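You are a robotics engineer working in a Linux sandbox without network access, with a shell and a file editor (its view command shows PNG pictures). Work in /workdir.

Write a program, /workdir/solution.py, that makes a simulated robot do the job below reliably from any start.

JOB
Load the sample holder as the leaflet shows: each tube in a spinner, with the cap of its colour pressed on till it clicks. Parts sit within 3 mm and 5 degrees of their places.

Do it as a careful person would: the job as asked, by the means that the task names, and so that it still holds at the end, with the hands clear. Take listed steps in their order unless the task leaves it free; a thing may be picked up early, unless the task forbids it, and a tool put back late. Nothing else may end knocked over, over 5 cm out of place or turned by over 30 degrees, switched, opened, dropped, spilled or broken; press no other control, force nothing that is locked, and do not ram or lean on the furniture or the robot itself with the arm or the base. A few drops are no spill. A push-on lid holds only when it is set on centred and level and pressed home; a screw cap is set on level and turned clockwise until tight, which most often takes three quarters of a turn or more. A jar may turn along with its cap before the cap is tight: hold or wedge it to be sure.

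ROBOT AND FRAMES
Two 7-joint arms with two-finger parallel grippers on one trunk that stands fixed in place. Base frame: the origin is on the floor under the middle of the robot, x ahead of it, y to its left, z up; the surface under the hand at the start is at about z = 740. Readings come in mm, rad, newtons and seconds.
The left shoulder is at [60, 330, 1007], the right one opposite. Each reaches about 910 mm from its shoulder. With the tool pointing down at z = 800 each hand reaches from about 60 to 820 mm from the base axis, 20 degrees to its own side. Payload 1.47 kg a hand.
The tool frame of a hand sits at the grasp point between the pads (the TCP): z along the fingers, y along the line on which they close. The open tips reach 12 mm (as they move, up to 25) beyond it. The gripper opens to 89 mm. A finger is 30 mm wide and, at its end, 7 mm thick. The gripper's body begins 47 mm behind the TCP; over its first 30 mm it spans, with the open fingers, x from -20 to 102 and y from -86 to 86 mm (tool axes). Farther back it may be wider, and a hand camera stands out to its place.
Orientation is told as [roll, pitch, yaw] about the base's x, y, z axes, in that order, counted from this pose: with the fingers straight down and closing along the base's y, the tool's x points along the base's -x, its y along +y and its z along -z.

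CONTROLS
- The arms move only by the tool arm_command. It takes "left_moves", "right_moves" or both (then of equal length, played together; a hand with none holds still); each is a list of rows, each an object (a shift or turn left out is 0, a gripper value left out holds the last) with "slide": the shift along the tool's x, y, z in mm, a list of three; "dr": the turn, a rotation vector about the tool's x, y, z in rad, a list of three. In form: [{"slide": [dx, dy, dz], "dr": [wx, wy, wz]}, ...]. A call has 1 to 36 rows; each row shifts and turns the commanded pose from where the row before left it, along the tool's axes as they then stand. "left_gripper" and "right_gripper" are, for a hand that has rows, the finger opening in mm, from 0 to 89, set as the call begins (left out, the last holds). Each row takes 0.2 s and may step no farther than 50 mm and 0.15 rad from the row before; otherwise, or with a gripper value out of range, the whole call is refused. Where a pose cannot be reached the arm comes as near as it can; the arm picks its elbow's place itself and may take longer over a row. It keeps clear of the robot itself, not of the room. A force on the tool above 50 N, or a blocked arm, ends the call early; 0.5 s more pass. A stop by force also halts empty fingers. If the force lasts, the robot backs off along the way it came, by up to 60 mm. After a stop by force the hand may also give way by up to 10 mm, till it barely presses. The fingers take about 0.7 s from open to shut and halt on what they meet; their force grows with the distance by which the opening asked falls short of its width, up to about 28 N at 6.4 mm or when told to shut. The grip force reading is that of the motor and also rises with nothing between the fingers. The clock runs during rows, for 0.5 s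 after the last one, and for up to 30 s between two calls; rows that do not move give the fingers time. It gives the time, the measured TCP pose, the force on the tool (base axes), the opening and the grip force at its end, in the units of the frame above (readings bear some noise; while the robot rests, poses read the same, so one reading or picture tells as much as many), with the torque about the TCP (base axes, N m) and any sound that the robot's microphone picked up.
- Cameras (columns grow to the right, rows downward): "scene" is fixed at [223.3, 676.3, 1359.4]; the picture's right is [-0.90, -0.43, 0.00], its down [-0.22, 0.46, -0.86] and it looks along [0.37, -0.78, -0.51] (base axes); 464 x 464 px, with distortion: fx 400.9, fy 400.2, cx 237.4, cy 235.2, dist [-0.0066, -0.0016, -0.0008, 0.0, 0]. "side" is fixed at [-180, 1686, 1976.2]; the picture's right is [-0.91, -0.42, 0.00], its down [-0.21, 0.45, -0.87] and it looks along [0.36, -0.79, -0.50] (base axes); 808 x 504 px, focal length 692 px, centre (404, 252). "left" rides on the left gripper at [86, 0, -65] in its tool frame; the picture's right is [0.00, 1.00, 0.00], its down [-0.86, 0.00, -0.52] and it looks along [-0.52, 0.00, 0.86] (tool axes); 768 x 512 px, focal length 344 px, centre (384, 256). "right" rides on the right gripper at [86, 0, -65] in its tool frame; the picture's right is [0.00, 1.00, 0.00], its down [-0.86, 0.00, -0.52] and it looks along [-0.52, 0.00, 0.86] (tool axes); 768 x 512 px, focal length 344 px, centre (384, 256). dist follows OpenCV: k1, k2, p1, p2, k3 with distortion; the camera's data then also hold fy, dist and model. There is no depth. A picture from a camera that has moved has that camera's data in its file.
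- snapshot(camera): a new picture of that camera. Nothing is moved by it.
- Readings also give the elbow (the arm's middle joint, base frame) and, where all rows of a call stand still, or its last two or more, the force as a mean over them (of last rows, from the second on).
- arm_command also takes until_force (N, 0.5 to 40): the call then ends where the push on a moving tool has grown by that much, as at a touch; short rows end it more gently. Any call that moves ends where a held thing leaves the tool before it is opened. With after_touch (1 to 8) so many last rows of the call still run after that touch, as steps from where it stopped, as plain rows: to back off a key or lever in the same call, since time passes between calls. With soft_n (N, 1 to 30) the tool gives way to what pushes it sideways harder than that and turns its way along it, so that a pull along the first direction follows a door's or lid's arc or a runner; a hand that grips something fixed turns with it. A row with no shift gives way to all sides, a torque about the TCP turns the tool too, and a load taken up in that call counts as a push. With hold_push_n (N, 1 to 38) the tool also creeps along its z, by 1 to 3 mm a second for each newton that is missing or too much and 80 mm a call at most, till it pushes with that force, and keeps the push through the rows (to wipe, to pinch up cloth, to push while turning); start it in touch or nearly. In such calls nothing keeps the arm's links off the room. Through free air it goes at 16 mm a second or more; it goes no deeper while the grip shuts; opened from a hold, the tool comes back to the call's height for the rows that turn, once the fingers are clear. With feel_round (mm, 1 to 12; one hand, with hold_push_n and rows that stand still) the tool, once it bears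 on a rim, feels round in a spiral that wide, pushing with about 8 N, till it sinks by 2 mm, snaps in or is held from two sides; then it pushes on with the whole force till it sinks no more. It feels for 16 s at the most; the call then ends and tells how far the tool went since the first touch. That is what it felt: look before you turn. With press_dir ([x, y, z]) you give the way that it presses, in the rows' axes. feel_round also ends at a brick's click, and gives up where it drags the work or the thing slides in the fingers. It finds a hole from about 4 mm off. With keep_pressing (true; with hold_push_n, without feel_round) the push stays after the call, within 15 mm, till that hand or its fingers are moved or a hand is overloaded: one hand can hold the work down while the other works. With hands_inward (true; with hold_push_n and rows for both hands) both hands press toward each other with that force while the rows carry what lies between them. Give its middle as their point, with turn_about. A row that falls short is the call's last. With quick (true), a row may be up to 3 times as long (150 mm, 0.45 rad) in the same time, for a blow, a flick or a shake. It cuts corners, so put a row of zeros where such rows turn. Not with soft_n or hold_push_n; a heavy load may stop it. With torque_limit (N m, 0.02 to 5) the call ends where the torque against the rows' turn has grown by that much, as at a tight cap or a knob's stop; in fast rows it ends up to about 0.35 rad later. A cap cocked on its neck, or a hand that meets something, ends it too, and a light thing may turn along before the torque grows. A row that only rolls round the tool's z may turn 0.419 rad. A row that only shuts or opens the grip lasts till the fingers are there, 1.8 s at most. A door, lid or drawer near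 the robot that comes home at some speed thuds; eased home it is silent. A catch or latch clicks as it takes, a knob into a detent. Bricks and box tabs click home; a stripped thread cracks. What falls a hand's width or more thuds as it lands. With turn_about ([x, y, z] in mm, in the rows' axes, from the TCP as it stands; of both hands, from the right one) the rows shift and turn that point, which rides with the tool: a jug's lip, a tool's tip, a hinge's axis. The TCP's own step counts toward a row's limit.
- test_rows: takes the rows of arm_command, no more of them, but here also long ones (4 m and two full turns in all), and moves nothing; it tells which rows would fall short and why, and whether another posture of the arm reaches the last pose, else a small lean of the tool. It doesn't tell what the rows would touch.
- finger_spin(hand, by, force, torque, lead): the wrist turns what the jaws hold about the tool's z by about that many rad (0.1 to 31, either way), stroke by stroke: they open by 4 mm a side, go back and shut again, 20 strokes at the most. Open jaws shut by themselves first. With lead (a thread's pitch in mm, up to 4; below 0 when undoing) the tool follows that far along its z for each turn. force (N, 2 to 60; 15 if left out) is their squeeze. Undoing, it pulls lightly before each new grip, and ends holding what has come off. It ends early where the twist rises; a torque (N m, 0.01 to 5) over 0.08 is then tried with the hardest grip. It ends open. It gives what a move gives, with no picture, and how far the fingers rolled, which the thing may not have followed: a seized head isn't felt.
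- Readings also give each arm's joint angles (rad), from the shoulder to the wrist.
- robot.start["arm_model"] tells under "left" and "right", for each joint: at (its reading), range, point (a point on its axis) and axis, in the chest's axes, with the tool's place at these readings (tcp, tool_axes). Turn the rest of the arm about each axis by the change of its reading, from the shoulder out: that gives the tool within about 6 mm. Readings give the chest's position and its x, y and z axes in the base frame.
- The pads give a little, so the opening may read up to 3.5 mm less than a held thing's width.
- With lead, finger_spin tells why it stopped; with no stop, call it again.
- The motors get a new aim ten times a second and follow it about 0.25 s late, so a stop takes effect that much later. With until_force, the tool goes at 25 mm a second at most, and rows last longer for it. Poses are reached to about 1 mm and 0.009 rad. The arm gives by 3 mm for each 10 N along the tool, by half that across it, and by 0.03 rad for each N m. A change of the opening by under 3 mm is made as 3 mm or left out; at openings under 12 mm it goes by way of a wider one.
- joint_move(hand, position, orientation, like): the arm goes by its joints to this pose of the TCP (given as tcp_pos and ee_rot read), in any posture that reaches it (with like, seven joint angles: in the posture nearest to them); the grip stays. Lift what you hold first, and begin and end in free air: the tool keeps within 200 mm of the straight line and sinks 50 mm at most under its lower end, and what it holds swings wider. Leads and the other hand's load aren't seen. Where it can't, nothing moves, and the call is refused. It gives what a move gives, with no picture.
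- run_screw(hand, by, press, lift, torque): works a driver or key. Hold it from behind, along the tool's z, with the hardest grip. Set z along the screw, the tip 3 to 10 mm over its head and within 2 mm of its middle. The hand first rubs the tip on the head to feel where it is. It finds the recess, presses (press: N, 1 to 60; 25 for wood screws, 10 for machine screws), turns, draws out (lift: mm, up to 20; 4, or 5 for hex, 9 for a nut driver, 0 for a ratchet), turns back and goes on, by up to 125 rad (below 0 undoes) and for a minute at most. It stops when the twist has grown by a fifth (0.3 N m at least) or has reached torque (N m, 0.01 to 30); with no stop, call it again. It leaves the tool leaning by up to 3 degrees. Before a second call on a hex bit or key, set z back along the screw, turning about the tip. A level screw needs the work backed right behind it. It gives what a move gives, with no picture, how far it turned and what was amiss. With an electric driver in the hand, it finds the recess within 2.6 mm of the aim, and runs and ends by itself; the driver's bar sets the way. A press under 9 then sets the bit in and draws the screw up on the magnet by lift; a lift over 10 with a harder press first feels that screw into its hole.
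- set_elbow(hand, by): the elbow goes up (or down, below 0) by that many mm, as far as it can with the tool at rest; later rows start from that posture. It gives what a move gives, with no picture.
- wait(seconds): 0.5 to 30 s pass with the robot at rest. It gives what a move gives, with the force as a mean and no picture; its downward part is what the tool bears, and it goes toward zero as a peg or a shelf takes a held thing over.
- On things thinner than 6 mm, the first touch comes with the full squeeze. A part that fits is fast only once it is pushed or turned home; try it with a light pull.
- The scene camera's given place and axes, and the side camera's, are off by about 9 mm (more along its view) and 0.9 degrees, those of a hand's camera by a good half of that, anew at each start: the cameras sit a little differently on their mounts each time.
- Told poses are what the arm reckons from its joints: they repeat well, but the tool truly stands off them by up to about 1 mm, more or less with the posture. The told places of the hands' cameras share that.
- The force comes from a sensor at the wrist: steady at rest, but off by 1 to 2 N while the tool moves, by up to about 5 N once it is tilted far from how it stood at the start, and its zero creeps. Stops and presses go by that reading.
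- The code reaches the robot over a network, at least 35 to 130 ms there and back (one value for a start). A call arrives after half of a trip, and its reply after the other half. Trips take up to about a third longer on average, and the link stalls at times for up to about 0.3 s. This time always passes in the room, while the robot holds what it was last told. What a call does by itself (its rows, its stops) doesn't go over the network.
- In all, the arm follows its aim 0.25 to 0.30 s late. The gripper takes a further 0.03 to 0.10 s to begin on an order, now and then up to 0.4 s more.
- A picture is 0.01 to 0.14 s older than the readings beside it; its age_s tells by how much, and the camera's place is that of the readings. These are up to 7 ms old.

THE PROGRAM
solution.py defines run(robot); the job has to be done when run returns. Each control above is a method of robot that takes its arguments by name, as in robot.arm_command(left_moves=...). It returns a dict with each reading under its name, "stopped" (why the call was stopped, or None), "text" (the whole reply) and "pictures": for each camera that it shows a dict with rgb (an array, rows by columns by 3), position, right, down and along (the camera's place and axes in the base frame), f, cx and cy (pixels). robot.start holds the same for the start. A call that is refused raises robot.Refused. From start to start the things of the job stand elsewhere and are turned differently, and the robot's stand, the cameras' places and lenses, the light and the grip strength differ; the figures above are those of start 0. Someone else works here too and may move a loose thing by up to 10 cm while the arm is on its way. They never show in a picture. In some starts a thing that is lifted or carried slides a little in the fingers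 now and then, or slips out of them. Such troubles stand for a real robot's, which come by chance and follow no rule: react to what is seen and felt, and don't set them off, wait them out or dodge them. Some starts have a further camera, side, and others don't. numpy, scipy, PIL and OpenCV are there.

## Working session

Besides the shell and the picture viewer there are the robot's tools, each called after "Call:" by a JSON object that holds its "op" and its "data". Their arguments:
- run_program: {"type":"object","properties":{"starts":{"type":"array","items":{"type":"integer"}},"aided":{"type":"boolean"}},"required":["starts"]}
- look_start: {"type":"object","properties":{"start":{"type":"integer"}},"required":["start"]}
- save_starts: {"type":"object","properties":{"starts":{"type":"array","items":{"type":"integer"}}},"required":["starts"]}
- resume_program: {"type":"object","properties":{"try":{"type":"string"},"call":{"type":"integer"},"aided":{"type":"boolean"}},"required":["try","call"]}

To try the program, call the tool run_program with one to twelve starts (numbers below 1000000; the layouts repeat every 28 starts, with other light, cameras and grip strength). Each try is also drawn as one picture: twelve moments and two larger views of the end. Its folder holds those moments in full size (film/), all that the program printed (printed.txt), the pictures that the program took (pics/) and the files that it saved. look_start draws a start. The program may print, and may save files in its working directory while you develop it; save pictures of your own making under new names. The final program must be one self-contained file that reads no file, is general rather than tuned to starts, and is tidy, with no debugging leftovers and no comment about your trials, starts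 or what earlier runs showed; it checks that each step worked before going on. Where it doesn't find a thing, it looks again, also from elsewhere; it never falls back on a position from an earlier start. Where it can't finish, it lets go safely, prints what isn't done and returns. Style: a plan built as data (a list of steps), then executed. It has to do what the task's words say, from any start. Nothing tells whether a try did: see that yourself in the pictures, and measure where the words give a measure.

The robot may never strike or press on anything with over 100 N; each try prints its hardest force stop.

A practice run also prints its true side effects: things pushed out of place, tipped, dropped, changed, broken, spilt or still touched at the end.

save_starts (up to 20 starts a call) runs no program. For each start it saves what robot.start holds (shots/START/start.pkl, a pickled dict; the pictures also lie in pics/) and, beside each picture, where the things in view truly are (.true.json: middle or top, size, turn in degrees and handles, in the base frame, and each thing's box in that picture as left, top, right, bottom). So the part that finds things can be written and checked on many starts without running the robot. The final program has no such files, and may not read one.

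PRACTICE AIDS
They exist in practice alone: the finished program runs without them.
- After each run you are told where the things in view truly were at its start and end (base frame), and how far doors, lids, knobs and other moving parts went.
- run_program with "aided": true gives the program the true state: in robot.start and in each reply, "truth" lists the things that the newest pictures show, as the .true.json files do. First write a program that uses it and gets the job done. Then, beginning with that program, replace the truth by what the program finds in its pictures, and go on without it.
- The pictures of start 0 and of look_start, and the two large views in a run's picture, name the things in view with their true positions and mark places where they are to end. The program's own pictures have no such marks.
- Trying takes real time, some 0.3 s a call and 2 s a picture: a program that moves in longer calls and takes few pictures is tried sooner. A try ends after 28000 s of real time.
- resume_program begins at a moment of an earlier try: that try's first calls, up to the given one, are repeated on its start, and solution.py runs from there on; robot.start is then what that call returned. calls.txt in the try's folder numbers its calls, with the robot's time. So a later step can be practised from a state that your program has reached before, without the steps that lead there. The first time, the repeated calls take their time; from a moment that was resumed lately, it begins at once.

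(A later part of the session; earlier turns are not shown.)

View /workdir/runs/002_start1/pics/000_scene.png

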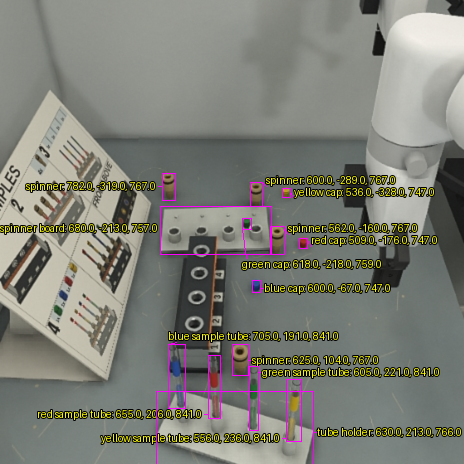

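View /workdir/runs/002_start1/pics/000_right.png

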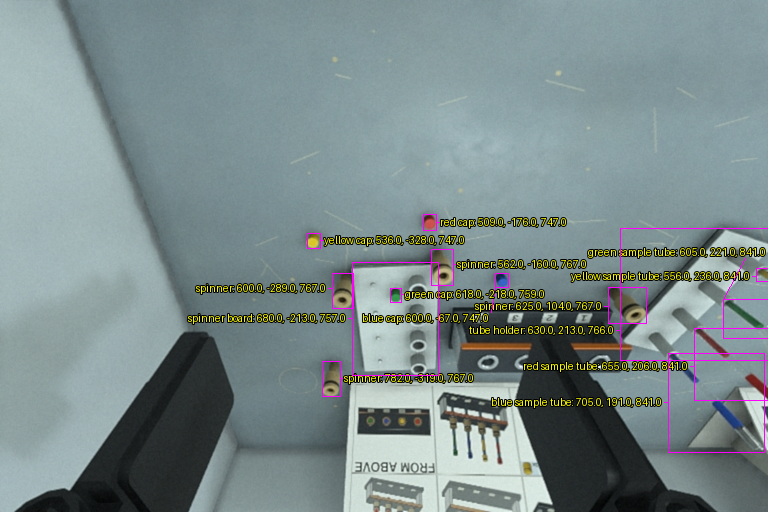

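```bash
cd /workdir; mkdir -p tmp; cat > tmp/truth.py <<'E'
import json,glob,sys
def truth(s):
    T={}
    for f in sorted(glob.glob(f'shots/{s}/pics/*.true.json')):
        for t in json.load(open(f))['things']:
            T[(t['name'],tuple(t['centre']))]=t
    return T
if __name__=='__main__':
    for s in sys.argv[1:]:
        print('start',s)
        for k,t in sorted(truth(s).items()):
            print('  ',t['name'],t['centre'],t['size'],t['yaw'],t['tilt'],t['foot_top_z'], {a:b for a,b in t.items() if a not in('name','centre','size','yaw','tilt','foot_top_z','box')})
E
python3 tmp/truth.py 0 1 2 3 4 5 6 7 8 9 10 11 12 13
python3 - <<'E'
import pickle,cv2,numpy as np
ims=[]
for s in range(12):
    d=pickle.load(open(f'/workdir/shots/{s}/start.pkl','rb'))
    ims.append(d['pictures']['scene']['rgb'])
    print(s,list(d['pictures']),d['pictures']['scene']['rgb'].shape,d['pictures']['scene']['position'],d['pictures']['right']['f'],d['pictures']['right']['rgb'].shape,d['left_tcp_pos'],d['right_tcp_pos'], d['chest position'])
ims=[cv2.resize(i,(464,464)) for i in ims]
g=np.vstack([np.hstack(ims[i*4:i*4+4]) for i in range(3)])
cv2.imwrite('/workdir/tmp/scenes.png',g[:,:,::-1])
E
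```

```text
start 0
   blue cap [740.0, -121.0, 747.0] [15.0, 15.0, 15.0] -135.0 0 [740.0, 755.0] {}
   blue sample tube [784.0, 229.0, 841.0] [10.0, 10.0, 178.0] -102.0 0 [752.0, 930.0] {}
   green cap [740.0, -175.0, 747.0] [15.0, 15.0, 15.0] -164.0 180 [740.0, 755.0] {}
   green sample tube [683.0, 250.0, 841.0] [10.0, 10.0, 178.0] -102.0 0 [752.0, 930.0] {}
   red cap [607.0, -288.0, 747.0] [15.0, 15.0, 15.0] 38.0 0 [740.0, 755.0] {}
   red sample tube [733.0, 240.0, 841.0] [10.0, 10.0, 178.0] -102.0 0 [752.0, 930.0] {}
   spinner [512.0, -102.0, 767.0] [25.0, 25.0, 55.0] 97.0 0 [740.0, 795.0] {}
   spinner [576.0, -90.0, 767.0] [25.0, 25.0, 55.0] -39.0 0 [740.0, 795.0] {}
   spinner [579.0, 125.0, 767.0] [25.0, 25.0, 55.0] 139.0 0 [740.0, 795.0] {}
   spinner [741.0, -19.0, 767.0] [25.0, 25.0, 55.0] -36.0 0 [740.0, 795.0] {}
   spinner board [611.0, -194.0, 757.0] [120.0, 210.0, 34.0] -89.0 0 [740.0, 774.0] {}
   tube holder [708.0, 245.0, 766.0] [80.0, 210.0, 52.0] -102.0 0 [740.0, 792.0] {}
   yellow cap [457.0, -243.0, 747.0] [15.0, 15.0, 15.0] 101.0 0 [740.0, 755.0] {}
   yellow sample tube [632.0, 261.0, 841.0] [10.0, 10.0, 178.0] -102.0 0 [752.0, 930.0] {}
start 1
   blue cap [600.0, -67.0, 747.0] [15.0, 15.0, 15.0] -165.0 0 [740.0, 755.0] {}
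   blue sample tube [705.0, 191.0, 841.0] [10.0, 10.0, 178.0] -107.0 0 [752.0, 930.0] {}
   green cap [618.0, -218.0, 759.0] [15.0, 15.0, 15.0] -56.0 0 [752.0, 767.0] {}
   green sample tube [605.0, 221.0, 841.0] [10.0, 10.0, 178.0] -107.0 0 [752.0, 930.0] {}
   red cap [509.0, -176.0, 747.0] [15.0, 15.0, 15.0] 18.0 0 [740.0, 755.0] {}
   red sample tube [655.0, 206.0, 841.0] [10.0, 10.0, 178.0] -107.0 0 [752.0, 930.0] {}
   spinner [562.0, -160.0, 767.0] [25.0, 25.0, 55.0] -31.0 0 [740.0, 795.0] {}
   spinner [600.0, -289.0, 767.0] [25.0, 25.0, 55.0] -136.0 0 [740.0, 795.0] {}
   spinner [625.0, 104.0, 767.0] [25.0, 25.0, 55.0] -125.0 0 [740.0, 795.0] {}
   spinner [782.0, -319.0, 767.0] [25.0, 25.0, 55.0] 171.0 0 [740.0, 795.0] {}
   spinner board [680.0, -213.0, 757.0] [120.0, 210.0, 34.0] -87.0 0 [740.0, 774.0] {}
   tube holder [630.0, 213.0, 766.0] [80.0, 210.0, 52.0] -107.0 0 [740.0, 792.0] {}
   yellow cap [536.0, -328.0, 747.0] [15.0, 15.0, 15.0] 122.0 0 [740.0, 755.0] {}
   yellow sample tube [556.0, 236.0, 841.0] [10.0, 10.0, 178.0] -107.0 0 [752.0, 930.0] {}
start 2
   blue cap [497.0, -272.0, 747.0] [15.0, 15.0, 15.0] 23.0 0 [740.0, 755.0] {}
   blue sample tube [693.0, 281.0, 841.0] [10.0, 10.0, 178.0] -85.0 0 [752.0, 930.0] {}
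   green cap [666.0, -249.0, 759.0] [15.0, 15.0, 15.0] -80.0 0 [752.0, 767.0] {}
   green sample tube [590.0, 272.0, 841.0] [10.0, 10.0, 178.0] -85.0 0 [752.0, 930.0] {}
   red cap [561.0, 81.0, 747.0] [15.0, 15.0, 15.0] -106.0 0 [740.0, 755.0] {}
   red sample tube [642.0, 276.0, 841.0] [10.0, 10.0, 178.0] -85.0 0 [752.0, 930.0] {}
   spinner [506.0, 17.0, 767.0] [25.0, 25.0, 55.0] 147.0 0 [740.0, 795.0] {}
   spinner [529.0, -97.0, 767.0] [25.0, 25.0, 55.0] 81.0 0 [740.0, 795.0] {}
   spinner [564.0, -52.0, 767.0] [25.0, 25.0, 55.0] 1.0 0 [740.0, 795.0] {}
   spinner [582.0, -299.0, 767.0] [25.0, 25.0, 55.0] -38.0 0 [740.0, 795.0] {}
   spinner board [633.0, -226.0, 757.0] [120.0, 210.0, 34.0] -91.0 0 [740.0, 774.0] {}
   tube holder [616.0, 274.0, 766.0] [80.0, 210.0, 52.0] -85.0 0 [740.0, 792.0] {}
   yellow cap [737.0, -29.0, 747.0] [15.0, 15.0, 15.0] 144.0 0 [740.0, 755.0] {}
   yellow sample tube [538.0, 267.0, 841.0] [10.0, 10.0, 178.0] -85.0 0 [752.0, 930.0] {}
start 3
   blue cap [657.0, -107.0, 747.0] [15.0, 15.0, 15.0] 78.0 0 [740.0, 755.0] {}
   blue sample tube [724.0, 263.0, 841.0] [10.0, 10.0, 178.0] -89.0 0 [752.0, 930.0] {}
   green cap [764.0, -232.0, 747.0] [15.0, 15.0, 15.0] -67.0 90 [737.0, 758.0] {}
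   green sample tube [620.0, 262.0, 841.0] [10.0, 10.0, 178.0] -89.0 0 [752.0, 930.0] {}
   red cap [585.0, -87.0, 747.0] [15.0, 15.0, 15.0] 17.0 0 [740.0, 755.0] {}
   red sample tube [672.0, 263.0, 841.0] [10.0, 10.0, 178.0] -89.0 0 [752.0, 930.0] {}
   spinner [563.0, 40.0, 767.0] [25.0, 25.0, 55.0] -38.0 0 [740.0, 795.0] {}
   spinner [722.0, -94.0, 767.0] [25.0, 25.0, 55.0] 157.0 0 [740.0, 795.0] {}
   spinner [730.0, 19.0, 767.0] [25.0, 25.0, 55.0] -149.0 0 [740.0, 795.0] {}
   spinner [738.0, -149.0, 767.0] [25.0, 25.0, 55.0] 52.0 0 [740.0, 795.0] {}
   thumb nut [540.0, 510.0, 767.0] [26.0, 26.0, 31.0] -90.0 0 [752.0, 783.0] {}
   thumb nut [540.0, 570.0, 767.0] [26.0, 26.0, 31.0] -90.0 0 [752.0, 783.0] {}
   thumb nut [605.0, 510.0, 767.0] [26.0, 26.0, 31.0] -90.0 0 [752.0, 783.0] {}
   thumb nut [605.0, 570.0, 767.0] [26.0, 26.0, 31.0] -90.0 0 [752.0, 783.0] {}
   yellow cap [487.0, -255.0, 747.0] [15.0, 15.0, 15.0] -60.0 0 [740.0, 755.0] {}
   yellow sample tube [568.0, 261.0, 841.0] [10.0, 10.0, 178.0] -89.0 0 [752.0, 930.0] {}
start 4
   blue cap [525.0, 23.0, 747.0] [15.0, 15.0, 15.0] -60.0 0 [740.0, 755.0] {}
   blue sample tube [687.0, 241.0, 841.0] [10.0, 10.0, 178.0] -123.0 0 [752.0, 930.0] {}
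   green cap [490.0, 0.0, 747.0] [15.0, 15.0, 15.0] -49.0 0 [740.0, 755.0] {}
   green sample tube [600.0, 298.0, 841.0] [10.0, 10.0, 178.0] -123.0 0 [752.0, 930.0] {}
   red cap [561.0, -22.0, 747.0] [15.0, 15.0, 15.0] -53.0 0 [740.0, 755.0] {}
   red sample tube [643.0, 270.0, 841.0] [10.0, 10.0, 178.0] -123.0 0 [752.0, 930.0] {}
   spinner [488.0, -148.0, 767.0] [25.0, 25.0, 55.0] -107.0 0 [740.0, 795.0] {}
   spinner [698.0, 159.0, 767.0] [25.0, 25.0, 55.0] 164.0 0 [740.0, 795.0] {}
   spinner [706.0, 103.0, 767.0] [25.0, 25.0, 55.0] -22.0 0 [740.0, 795.0] {}
   spinner [730.0, -17.0, 767.0] [25.0, 25.0, 55.0] -82.0 0 [740.0, 795.0] {}
   spinner board [615.0, -180.0, 757.0] [120.0, 210.0, 34.0] -90.0 0 [740.0, 774.0] {}
   thumb nut [540.0, 510.0, 767.0] [26.0, 26.0, 31.0] -90.0 0 [752.0, 783.0] {}
   thumb nut [540.0, 570.0, 767.0] [26.0, 26.0, 31.0] -90.0 0 [752.0, 783.0] {}
   thumb nut [605.0, 570.0, 767.0] [26.0, 26.0, 31.0] -90.0 0 [752.0, 783.0] {}
   yellow cap [713.0, 41.0, 747.0] [15.0, 15.0, 15.0] -20.0 0 [740.0, 755.0] {}
   yellow sample tube [556.0, 327.0, 841.0] [10.0, 10.0, 178.0] -123.0 0 [752.0, 930.0] {}
start 5
   blue cap [567.0, -28.0, 747.0] [15.0, 15.0, 15.0] -166.0 0 [740.0, 755.0] {}
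   blue sample tube [827.0, 265.0, 841.0] [10.0, 10.0, 178.0] -80.0 0 [752.0, 930.0] {}
   green cap [552.0, -181.0, 759.0] [15.0, 15.0, 15.0] 64.0 0 [752.0, 767.0] {}
   green sample tube [724.0, 246.0, 841.0] [10.0, 10.0, 178.0] -80.0 0 [752.0, 930.0] {}
   red cap [750.0, -109.0, 747.0] [15.0, 15.0, 15.0] -143.0 0 [740.0, 755.0] {}
   red sample tube [776.0, 255.0, 841.0] [10.0, 10.0, 178.0] -80.0 0 [752.0, 930.0] {}
   spinner [457.0, -30.0, 767.0] [25.0, 25.0, 55.0] -132.0 0 [740.0, 795.0] {}
   spinner [473.0, -128.0, 767.0] [25.0, 25.0, 55.0] 132.0 0 [740.0, 795.0] {}
   spinner [580.0, 163.0, 767.0] [25.0, 25.0, 55.0] -52.0 0 [740.0, 795.0] {}
   spinner [734.0, 157.0, 767.0] [25.0, 25.0, 55.0] 124.0 0 [740.0, 795.0] {}
   spinner board [615.0, -180.0, 757.0] [120.0, 210.0, 34.0] -90.0 0 [740.0, 774.0] {}
   thumb nut [540.0, 510.0, 767.0] [26.0, 26.0, 31.0] -90.0 0 [752.0, 783.0] {}
   thumb nut [605.0, 510.0, 767.0] [26.0, 26.0, 31.0] -90.0 0 [752.0, 783.0] {}
   tube holder [750.0, 251.0, 766.0] [80.0, 210.0, 52.0] -80.0 0 [740.0, 792.0] {}
   yellow cap [732.0, -216.0, 747.0] [15.0, 15.0, 15.0] -8.0 0 [740.0, 755.0] {}
   yellow sample tube [673.0, 237.0, 841.0] [10.0, 10.0, 178.0] -80.0 0 [752.0, 930.0] {}
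start 6
   blue cap [452.0, -79.0, 747.0] [15.0, 15.0, 15.0] 122.0 0 [740.0, 755.0] {}
   blue sample tube [643.0, 262.0, 841.0] [10.0, 10.0, 178.0] -72.0 0 [752.0, 930.0] {}
   green cap [440.0, -210.0, 747.0] [15.0, 15.0, 15.0] 92.0 0 [740.0, 755.0] {}
   green sample tube [544.0, 230.0, 841.0] [10.0, 10.0, 178.0] -72.0 0 [752.0, 930.0] {}
   red cap [738.0, -248.0, 747.0] [15.0, 15.0, 15.0] 168.0 0 [740.0, 755.0] {}
   red sample tube [594.0, 246.0, 841.0] [10.0, 10.0, 178.0] -72.0 0 [752.0, 930.0] {}
   spinner [509.0, -282.0, 767.0] [25.0, 25.0, 55.0] -63.0 0 [740.0, 795.0] {}
   spinner [551.0, -23.0, 767.0] [25.0, 25.0, 55.0] -76.0 0 [740.0, 795.0] {}
   spinner [601.0, -298.0, 767.0] [25.0, 25.0, 55.0] 124.0 0 [740.0, 795.0] {}
   spinner [752.0, 69.0, 767.0] [25.0, 25.0, 55.0] -19.0 0 [740.0, 795.0] {}
   spinner board [615.0, -180.0, 757.0] [120.0, 210.0, 34.0] -90.0 0 [740.0, 774.0] {}
   tube holder [569.0, 238.0, 766.0] [80.0, 210.0, 52.0] -72.0 0 [740.0, 792.0] {}
   yellow cap [697.0, -80.0, 747.0] [15.0, 15.0, 15.0] -75.0 0 [740.0, 755.0] {}
   yellow sample tube [495.0, 214.0, 841.0] [10.0, 10.0, 178.0] -72.0 0 [752.0, 930.0] {}
start 7
   blue cap [574.0, 53.0, 747.0] [15.0, 15.0, 15.0] -71.0 0 [740.0, 755.0] {}
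   blue sample tube [816.0, 268.0, 841.0] [10.0, 10.0, 178.0] -85.0 0 [752.0, 930.0] {}
   green cap [490.0, -150.0, 759.0] [15.0, 15.0, 15.0] 0.0 0 [752.0, 767.0] {}
   green sample tube [713.0, 259.0, 841.0] [10.0, 10.0, 178.0] -85.0 0 [752.0, 930.0] {}
   red cap [500.0, 85.0, 747.0] [15.0, 15.0, 15.0] -39.0 0 [740.0, 755.0] {}
   red sample tube [765.0, 263.0, 841.0] [10.0, 10.0, 178.0] -85.0 0 [752.0, 930.0] {}
   spinner [493.0, 132.0, 767.0] [25.0, 25.0, 55.0] 54.0 0 [740.0, 795.0] {}
   spinner [563.0, 6.0, 767.0] [25.0, 25.0, 55.0] 44.0 0 [740.0, 795.0] {}
   spinner [669.0, -299.0, 767.0] [25.0, 25.0, 55.0] -89.0 0 [740.0, 795.0] {}
   spinner [705.0, 45.0, 767.0] [25.0, 25.0, 55.0] 169.0 0 [740.0, 795.0] {}
   spinner board [536.0, -195.0, 757.0] [120.0, 210.0, 34.0] -97.0 0 [740.0, 774.0] {}
   yellow cap [516.0, -188.0, 759.0] [15.0, 15.0, 15.0] -37.0 0 [752.0, 767.0] {}
   yellow sample tube [661.0, 254.0, 841.0] [10.0, 10.0, 178.0] -85.0 0 [752.0, 930.0] {}
start 8
   blue cap [591.0, 48.0, 747.0] [15.0, 15.0, 15.0] -70.0 0 [740.0, 755.0] {}
   blue sample tube [818.0, 224.0, 841.0] [10.0, 10.0, 178.0] -104.0 0 [752.0, 930.0] {}
   green cap [556.0, 1.0, 747.0] [15.0, 15.0, 15.0] 46.0 0 [740.0, 755.0] {}
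   green sample tube [717.0, 250.0, 841.0] [10.0, 10.0, 178.0] -104.0 0 [752.0, 930.0] {}
   red cap [516.0, 56.0, 747.0] [15.0, 15.0, 15.0] 8.0 0 [740.0, 755.0] {}
   red sample tube [768.0, 237.0, 841.0] [10.0, 10.0, 178.0] -104.0 0 [752.0, 930.0] {}
   spinner [524.0, -41.0, 767.0] [25.0, 25.0, 55.0] 140.0 0 [740.0, 795.0] {}
   spinner [595.0, -293.0, 767.0] [25.0, 25.0, 55.0] -154.0 0 [740.0, 795.0] {}
   spinner [709.0, -308.0, 767.0] [25.0, 25.0, 55.0] -100.0 0 [740.0, 795.0] {}
   spinner [731.0, 56.0, 767.0] [25.0, 25.0, 55.0] 23.0 0 [740.0, 795.0] {}
   thumb nut [540.0, 510.0, 767.0] [26.0, 26.0, 31.0] -90.0 0 [752.0, 783.0] {}
   thumb nut [540.0, 570.0, 767.0] [26.0, 26.0, 31.0] -90.0 0 [752.0, 783.0] {}
   thumb nut [605.0, 510.0, 767.0] [26.0, 26.0, 31.0] -90.0 0 [752.0, 783.0] {}
   thumb nut [605.0, 570.0, 767.0] [26.0, 26.0, 31.0] -90.0 0 [752.0, 783.0] {}
   yellow cap [553.0, -264.0, 759.0] [15.0, 15.0, 15.0] 127.0 0 [752.0, 767.0] {}
   yellow sample tube [667.0, 263.0, 841.0] [10.0, 10.0, 178.0] -104.0 0 [752.0, 930.0] {}
start 9
   blue sample tube [757.0, 160.0, 841.0] [10.0, 10.0, 178.0] -87.0 0 [752.0, 930.0] {}
   green cap [545.0, -382.0, 747.0] [15.0, 15.0, 15.0] 153.0 0 [740.0, 755.0] {}
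   green sample tube [653.0, 156.0, 841.0] [10.0, 10.0, 178.0] -87.0 0 [752.0, 930.0] {}
   parts board [615.0, 840.0, 755.0] [130.0, 220.0, 31.0] -90.0 0 [740.0, 771.0] {}
   red cap [547.0, -65.0, 747.0] [15.0, 15.0, 15.0] -107.0 0 [740.0, 755.0] {}
   red gasket [550.0, 840.0, 769.0] [58.0, 57.0, 6.0] -90.0 0 [766.0, 772.0] {}
   red sample tube [705.0, 158.0, 841.0] [10.0, 10.0, 178.0] -87.0 0 [752.0, 930.0] {}
   spinner [477.0, -370.0, 767.0] [25.0, 25.0, 55.0] -126.0 0 [740.0, 795.0] {}
   spinner [495.0, -26.0, 767.0] [25.0, 25.0, 55.0] -117.0 0 [740.0, 795.0] {}
   spinner [505.0, 20.0, 767.0] [25.0, 25.0, 55.0] -94.0 0 [740.0, 795.0] {}
   spinner [749.0, -387.0, 767.0] [25.0, 25.0, 55.0] 50.0 0 [740.0, 795.0] {}
   spinner board [532.0, -229.0, 757.0] [120.0, 210.0, 34.0] -115.0 0 [740.0, 774.0] {}
   thumb nut [540.0, 470.0, 767.0] [26.0, 26.0, 31.0] -90.0 0 [752.0, 783.0] {}
   thumb nut [605.0, 470.0, 767.0] [26.0, 26.0, 31.0] -90.0 0 [752.0, 783.0] {}
   yellow cap [592.0, -145.0, 747.0] [15.0, 15.0, 15.0] -156.0 89 [737.0, 758.0] {}
   yellow sample tube [601.0, 153.0, 841.0] [10.0, 10.0, 178.0] -87.0 0 [752.0, 930.0] {}
start 10
   blue cap [740.0, 32.0, 747.0] [15.0, 15.0, 15.0] 178.0 0 [740.0, 755.0] {}
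   blue sample tube [725.0, 215.0, 841.0] [10.0, 10.0, 178.0] -115.0 0 [752.0, 930.0] {}
   green cap [571.0, 73.0, 747.0] [15.0, 15.0, 15.0] 73.0 0 [740.0, 755.0] {}
   green sample tube [631.0, 259.0, 841.0] [10.0, 10.0, 178.0] -115.0 0 [752.0, 930.0] {}
   red cap [490.0, 63.0, 747.0] [15.0, 15.0, 15.0] -93.0 0 [740.0, 755.0] {}
   red sample tube [678.0, 237.0, 841.0] [10.0, 10.0, 178.0] -115.0 0 [752.0, 930.0] {}
   spinner [517.0, 130.0, 767.0] [25.0, 25.0, 55.0] 142.0 0 [740.0, 795.0] {}
   spinner [565.0, -297.0, 767.0] [25.0, 25.0, 55.0] 161.0 0 [740.0, 795.0] {}
   spinner [725.0, 63.0, 753.0] [25.0, 25.0, 55.0] -95.0 90 [738.0, 767.0] {}
   spinner [743.0, -251.0, 767.0] [25.0, 25.0, 55.0] -130.0 0 [740.0, 795.0] {}
   spinner board [615.0, -180.0, 757.0] [120.0, 210.0, 34.0] -90.0 0 [740.0, 774.0] {}
   thumb nut [540.0, 510.0, 767.0] [26.0, 26.0, 31.0] -90.0 0 [752.0, 783.0] {}
   thumb nut [605.0, 510.0, 767.0] [26.0, 26.0, 31.0] -90.0 0 [752.0, 783.0] {}
   tube holder [654.0, 248.0, 766.0] [80.0, 210.0, 52.0] -115.0 0 [740.0, 792.0] {}
   yellow cap [520.0, 33.0, 747.0] [15.0, 15.0, 15.0] -109.0 0 [740.0, 755.0] {}
   yellow sample tube [583.0, 281.0, 841.0] [10.0, 10.0, 178.0] -115.0 0 [752.0, 930.0] {}
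start 11
   blue cap [532.0, 39.0, 747.0] [15.0, 15.0, 15.0] 88.0 0 [740.0, 755.0] {}
   blue sample tube [736.0, 254.0, 841.0] [10.0, 10.0, 178.0] -85.0 0 [752.0, 930.0] {}
   green cap [578.0, 41.0, 747.0] [15.0, 15.0, 15.0] 30.0 0 [740.0, 755.0] {}
   green sample tube [632.0, 245.0, 841.0] [10.0, 10.0, 178.0] -85.0 0 [752.0, 930.0] {}
   red cap [541.0, -278.0, 747.0] [15.0, 15.0, 15.0] -136.0 0 [740.0, 755.0] {}
   red sample tube [684.0, 250.0, 841.0] [10.0, 10.0, 178.0] -85.0 0 [752.0, 930.0] {}
   spinner [521.0, 88.0, 767.0] [25.0, 25.0, 55.0] 105.0 0 [740.0, 795.0] {}
   spinner [734.0, 19.0, 767.0] [25.0, 25.0, 55.0] -117.0 0 [740.0, 795.0] {}
   spinner [749.0, -146.0, 767.0] [25.0, 25.0, 55.0] 160.0 0 [740.0, 795.0] {}
   spinner [749.0, 79.0, 767.0] [25.0, 25.0, 55.0] 7.0 0 [740.0, 795.0] {}
   spinner board [615.0, -180.0, 757.0] [120.0, 210.0, 34.0] -90.0 0 [740.0, 774.0] {}
   yellow cap [713.0, 109.0, 747.0] [15.0, 15.0, 15.0] -168.0 0 [740.0, 755.0] {}
   yellow sample tube [580.0, 241.0, 841.0] [10.0, 10.0, 178.0] -85.0 0 [752.0, 930.0] {}
start 12
   blue cap [644.0, -257.0, 759.0] [15.0, 15.0, 15.0] 102.0 0 [752.0, 767.0] {}
   blue sample tube [828.0, 191.0, 841.0] [10.0, 10.0, 178.0] -106.0 0 [752.0, 930.0] {}
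   green cap [490.0, -296.0, 747.0] [15.0, 15.0, 15.0] -42.0 0 [740.0, 755.0] {}
   green sample tube [728.0, 220.0, 841.0] [10.0, 10.0, 178.0] -106.0 0 [752.0, 930.0] {}
   red cap [585.0, -329.0, 747.0] [15.0, 15.0, 15.0] 144.0 0 [740.0, 755.0] {}
   red sample tube [778.0, 205.0, 841.0] [10.0, 10.0, 178.0] -106.0 0 [752.0, 930.0] {}
   spinner [441.0, -200.0, 767.0] [25.0, 25.0, 55.0] 81.0 0 [740.0, 795.0] {}
   spinner [573.0, 57.0, 767.0] [25.0, 25.0, 55.0] -162.0 0 [740.0, 795.0] {}
   spinner [674.0, -171.0, 779.0] [25.0, 25.0, 55.0] -111.0 0 [752.0, 807.0] {}
   spinner [733.0, 44.0, 767.0] [25.0, 25.0, 55.0] -123.0 0 [740.0, 795.0] {}
   spinner board [632.0, -234.0, 757.0] [120.0, 210.0, 34.0] -70.0 0 [740.0, 774.0] {}
   yellow cap [492.0, -50.0, 747.0] [15.0, 15.0, 15.0] 169.0 0 [740.0, 755.0] {}
   yellow sample tube [678.0, 234.0, 841.0] [10.0, 10.0, 178.0] -106.0 0 [752.0, 930.0] {}
start 13
   blue cap [487.0, -398.0, 747.0] [15.0, 15.0, 15.0] -116.0 0 [740.0, 755.0] {}
   blue sample tube [697.0, 163.0, 841.0] [10.0, 10.0, 178.0] -84.0 0 [752.0, 930.0] {}
   green cap [743.0, -337.0, 747.0] [15.0, 15.0, 15.0] -43.0 0 [740.0, 755.0] {}
   green sample tube [594.0, 152.0, 841.0] [10.0, 10.0, 178.0] -84.0 0 [752.0, 930.0] {}
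   red cap [599.0, -377.0, 747.0] [15.0, 15.0, 15.0] 165.0 0 [740.0, 755.0] {}
   red sample tube [645.0, 157.0, 841.0] [10.0, 10.0, 178.0] -84.0 0 [752.0, 930.0] {}
   spinner [591.0, -101.0, 767.0] [25.0, 25.0, 55.0] 26.0 0 [740.0, 795.0] {}
   spinner [593.0, -49.0, 767.0] [25.0, 25.0, 55.0] 68.0 0 [740.0, 795.0] {}
   spinner [732.0, -63.0, 767.0] [25.0, 25.0, 55.0] 136.0 0 [740.0, 795.0] {}
   spinner [748.0, -386.0, 767.0] [25.0, 25.0, 55.0] -72.0 0 [740.0, 795.0] {}
   spinner board [615.0, -280.0, 757.0] [120.0, 210.0, 34.0] -90.0 0 [740.0, 774.0] {}
   thumb nut [540.0, 410.0, 767.0] [26.0, 26.0, 31.0] -90.0 0 [752.0, 783.0] {}
   thumb nut [605.0, 410.0, 767.0] [26.0, 26.0, 31.0] -90.0 0 [752.0, 783.0] {}
   tube holder [620.0, 154.0, 766.0] [80.0, 210.0, 52.0] -84.0 0 [740.0, 792.0] {}
   yellow cap [737.0, -114.0, 747.0] [15.0, 15.0, 15.0] 149.0 0 [740.0, 755.0] {}
   yellow sample tube [542.0, 146.0, 841.0] [10.0, 10.0, 178.0] -84.0 0 [752.0, 930.0] {}
0 ['scene', 'right', 'left', 'side'] (464, 464, 3) [ 223.3  676.3 1359.4] 344.4 (512, 768, 3) [420.9, 193.6, 1081.7] [423.1, -188.2, 1036.5] [0.1, 0.1, 1007.0]
1 ['scene', 'right', 'left', 'side'] (464, 464, 3) [ 607.8  572.7 1496.8] 344.4 (512, 768, 3) [452.2, 98.5, 1010.0] [397.3, -237.0, 1088.4] [-0.0, -0.0, 1007.0]
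2 ['scene', 'right', 'left', 'side'] (464, 464, 3) [ 654.9  670.1 1369.4] 344.4 (512, 768, 3) [442.4, 136.3, 1010.5] [430.5, -169.0, 1034.4] [-0.0, 0.0, 1006.9]
3 ['scene', 'right', 'left', 'side'] (464, 464, 3) [ 212.8  868.  1605.4] 344.4 (512, 768, 3) [446.0, 673.2, 986.7] [414.4, -205.9, 1045.4] [0.2, -0.1, 1006.9]
4 ['scene', 'right', 'left', 'side'] (464, 464, 3) [ 335.5  927.8 1536.2] 344.4 (512, 768, 3) [339.9, 616.3, 1084.3] [445.2, -126.0, 1060.0] [0.0, 0.1, 1006.9]
5 ['scene', 'right', 'left', 'side'] (464, 464, 3) [ 816.4  706.5 1384.6] 344.4 (512, 768, 3) [495.0, 228.5, 1024.9] [419.9, -193.6, 1032.9] [0.0, 0.3, 1007.0]
6 ['scene', 'right', 'left', 'side'] (464, 464, 3) [ 589.1  637.3 1407.3] 344.4 (512, 768, 3) [416.9, 200.6, 1076.3] [433.9, -163.2, 1033.2] [0.0, 0.1, 1007.0]
7 ['scene', 'right', 'left', 'side'] (464, 464, 3) [ 853.8  442.1 1615.4] 344.4 (512, 768, 3) [420.0, 194.6, 1081.0] [439.1, -144.5, 1060.4] [0.1, -0.1, 1007.0]
8 ['scene', 'right', 'left', 'side'] (464, 464, 3) [ -22.5  755.8 1441.4] 344.4 (512, 768, 3) [472.3, 639.8, 1035.8] [413.8, -207.1, 1094.2] [-0.1, -0.0, 1007.0]
9 ['scene', 'right', 'left', 'side'] (464, 464, 3) [ -34.2  887.1 1431.2] 344.4 (512, 768, 3) [448.3, 669.8, 1059.8] [421.9, -188.8, 1018.4] [-0.1, -0.3, 1007.0]
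10 ['scene', 'right', 'left', 'side'] (464, 464, 3) [ 372.9   46.6 1733.6] 344.4 (512, 768, 3) [411.4, 211.2, 1026.1] [375.8, -110.0, 1105.9] [-0.1, -0.0, 1006.9]
11 ['scene', 'right', 'left', 'side'] (464, 464, 3) [ 309.6  518.1 1486.5] 344.4 (512, 768, 3) [343.2, 187.3, 1103.6] [445.5, -124.9, 1013.1] [-0.1, -0.1, 1007.1]
```

View /workdir/tmp/scenes.png

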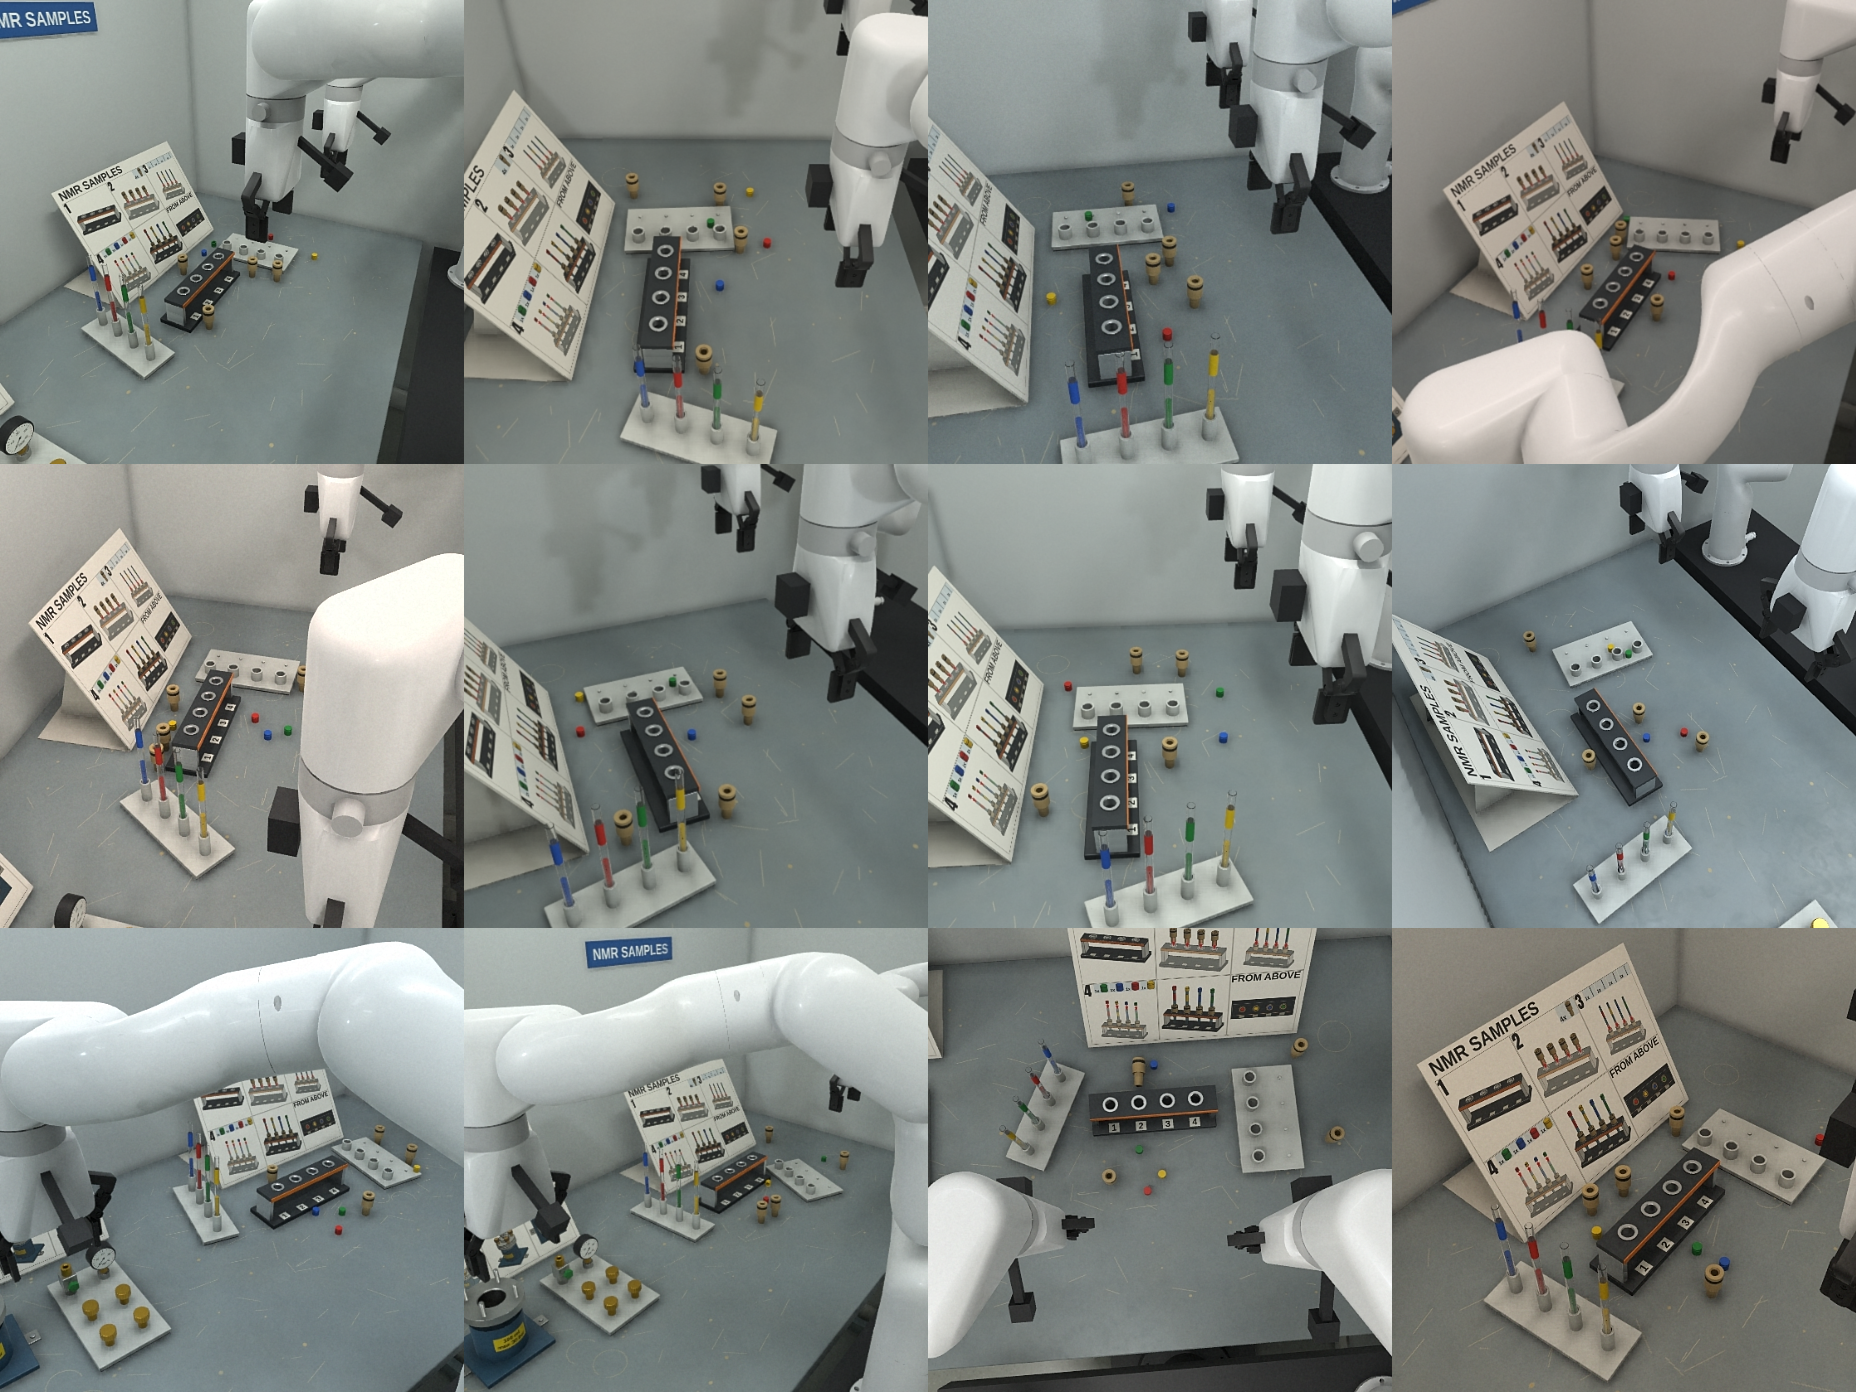

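Call:
{"op": "save_starts", "data": {"starts": [14,15,16,17,18,19,20,21,22,23,24,25,26,27]}}

```text
shots/14: start.pkl, pics/000_scene.true.json, pics/000_right.true.json, pics/000_left.true.json, pics/000_side.true.json
shots/15: start.pkl, pics/000_scene.true.json, pics/000_right.true.json, pics/000_left.true.json, pics/000_side.true.json
shots/16: start.pkl, pics/000_scene.true.json, pics/000_right.true.json, pics/000_left.true.json, pics/000_side.true.json
shots/17: start.pkl, pics/000_scene.true.json, pics/000_right.true.json, pics/000_left.true.json, pics/000_side.true.json
shots/18: start.pkl, pics/000_scene.true.json, pics/000_right.true.json, pics/000_left.true.json, pics/000_side.true.json
shots/19: start.pkl, pics/000_scene.true.json, pics/000_right.true.json, pics/000_left.true.json, pics/000_side.true.json
shots/20: start.pkl, pics/000_scene.true.json, pics/000_right.true.json, pics/000_left.true.json, pics/000_side.true.json
shots/21: start.pkl, pics/000_scene.true.json, pics/000_right.true.json, pics/000_left.true.json, pics/000_side.true.json
shots/22: start.pkl, pics/000_scene.true.json, pics/000_right.true.json, pics/000_left.true.json, pics/000_side.true.json
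shots/23: start.pkl, pics/000_scene.true.json, pics/000_right.true.json, pics/000_left.true.json, pics/000_side.true.json
shots/24: start.pkl, pics/000_scene.true.json, pics/000_right.true.json, pics/000_left.true.json, pics/000_side.true.json
shots/25: start.pkl, pics/000_scene.true.json, pics/000_right.true.json, pics/000_left.true.json, pics/000_side.true.json
shots/26: start.pkl, pics/000_scene.true.json, pics/000_right.true.json, pics/000_left.true.json, pics/000_side.true.json
shots/27: start.pkl, pics/000_scene.true.json, pics/000_right.true.json, pics/000_left.true.json, pics/000_side.true.json
```

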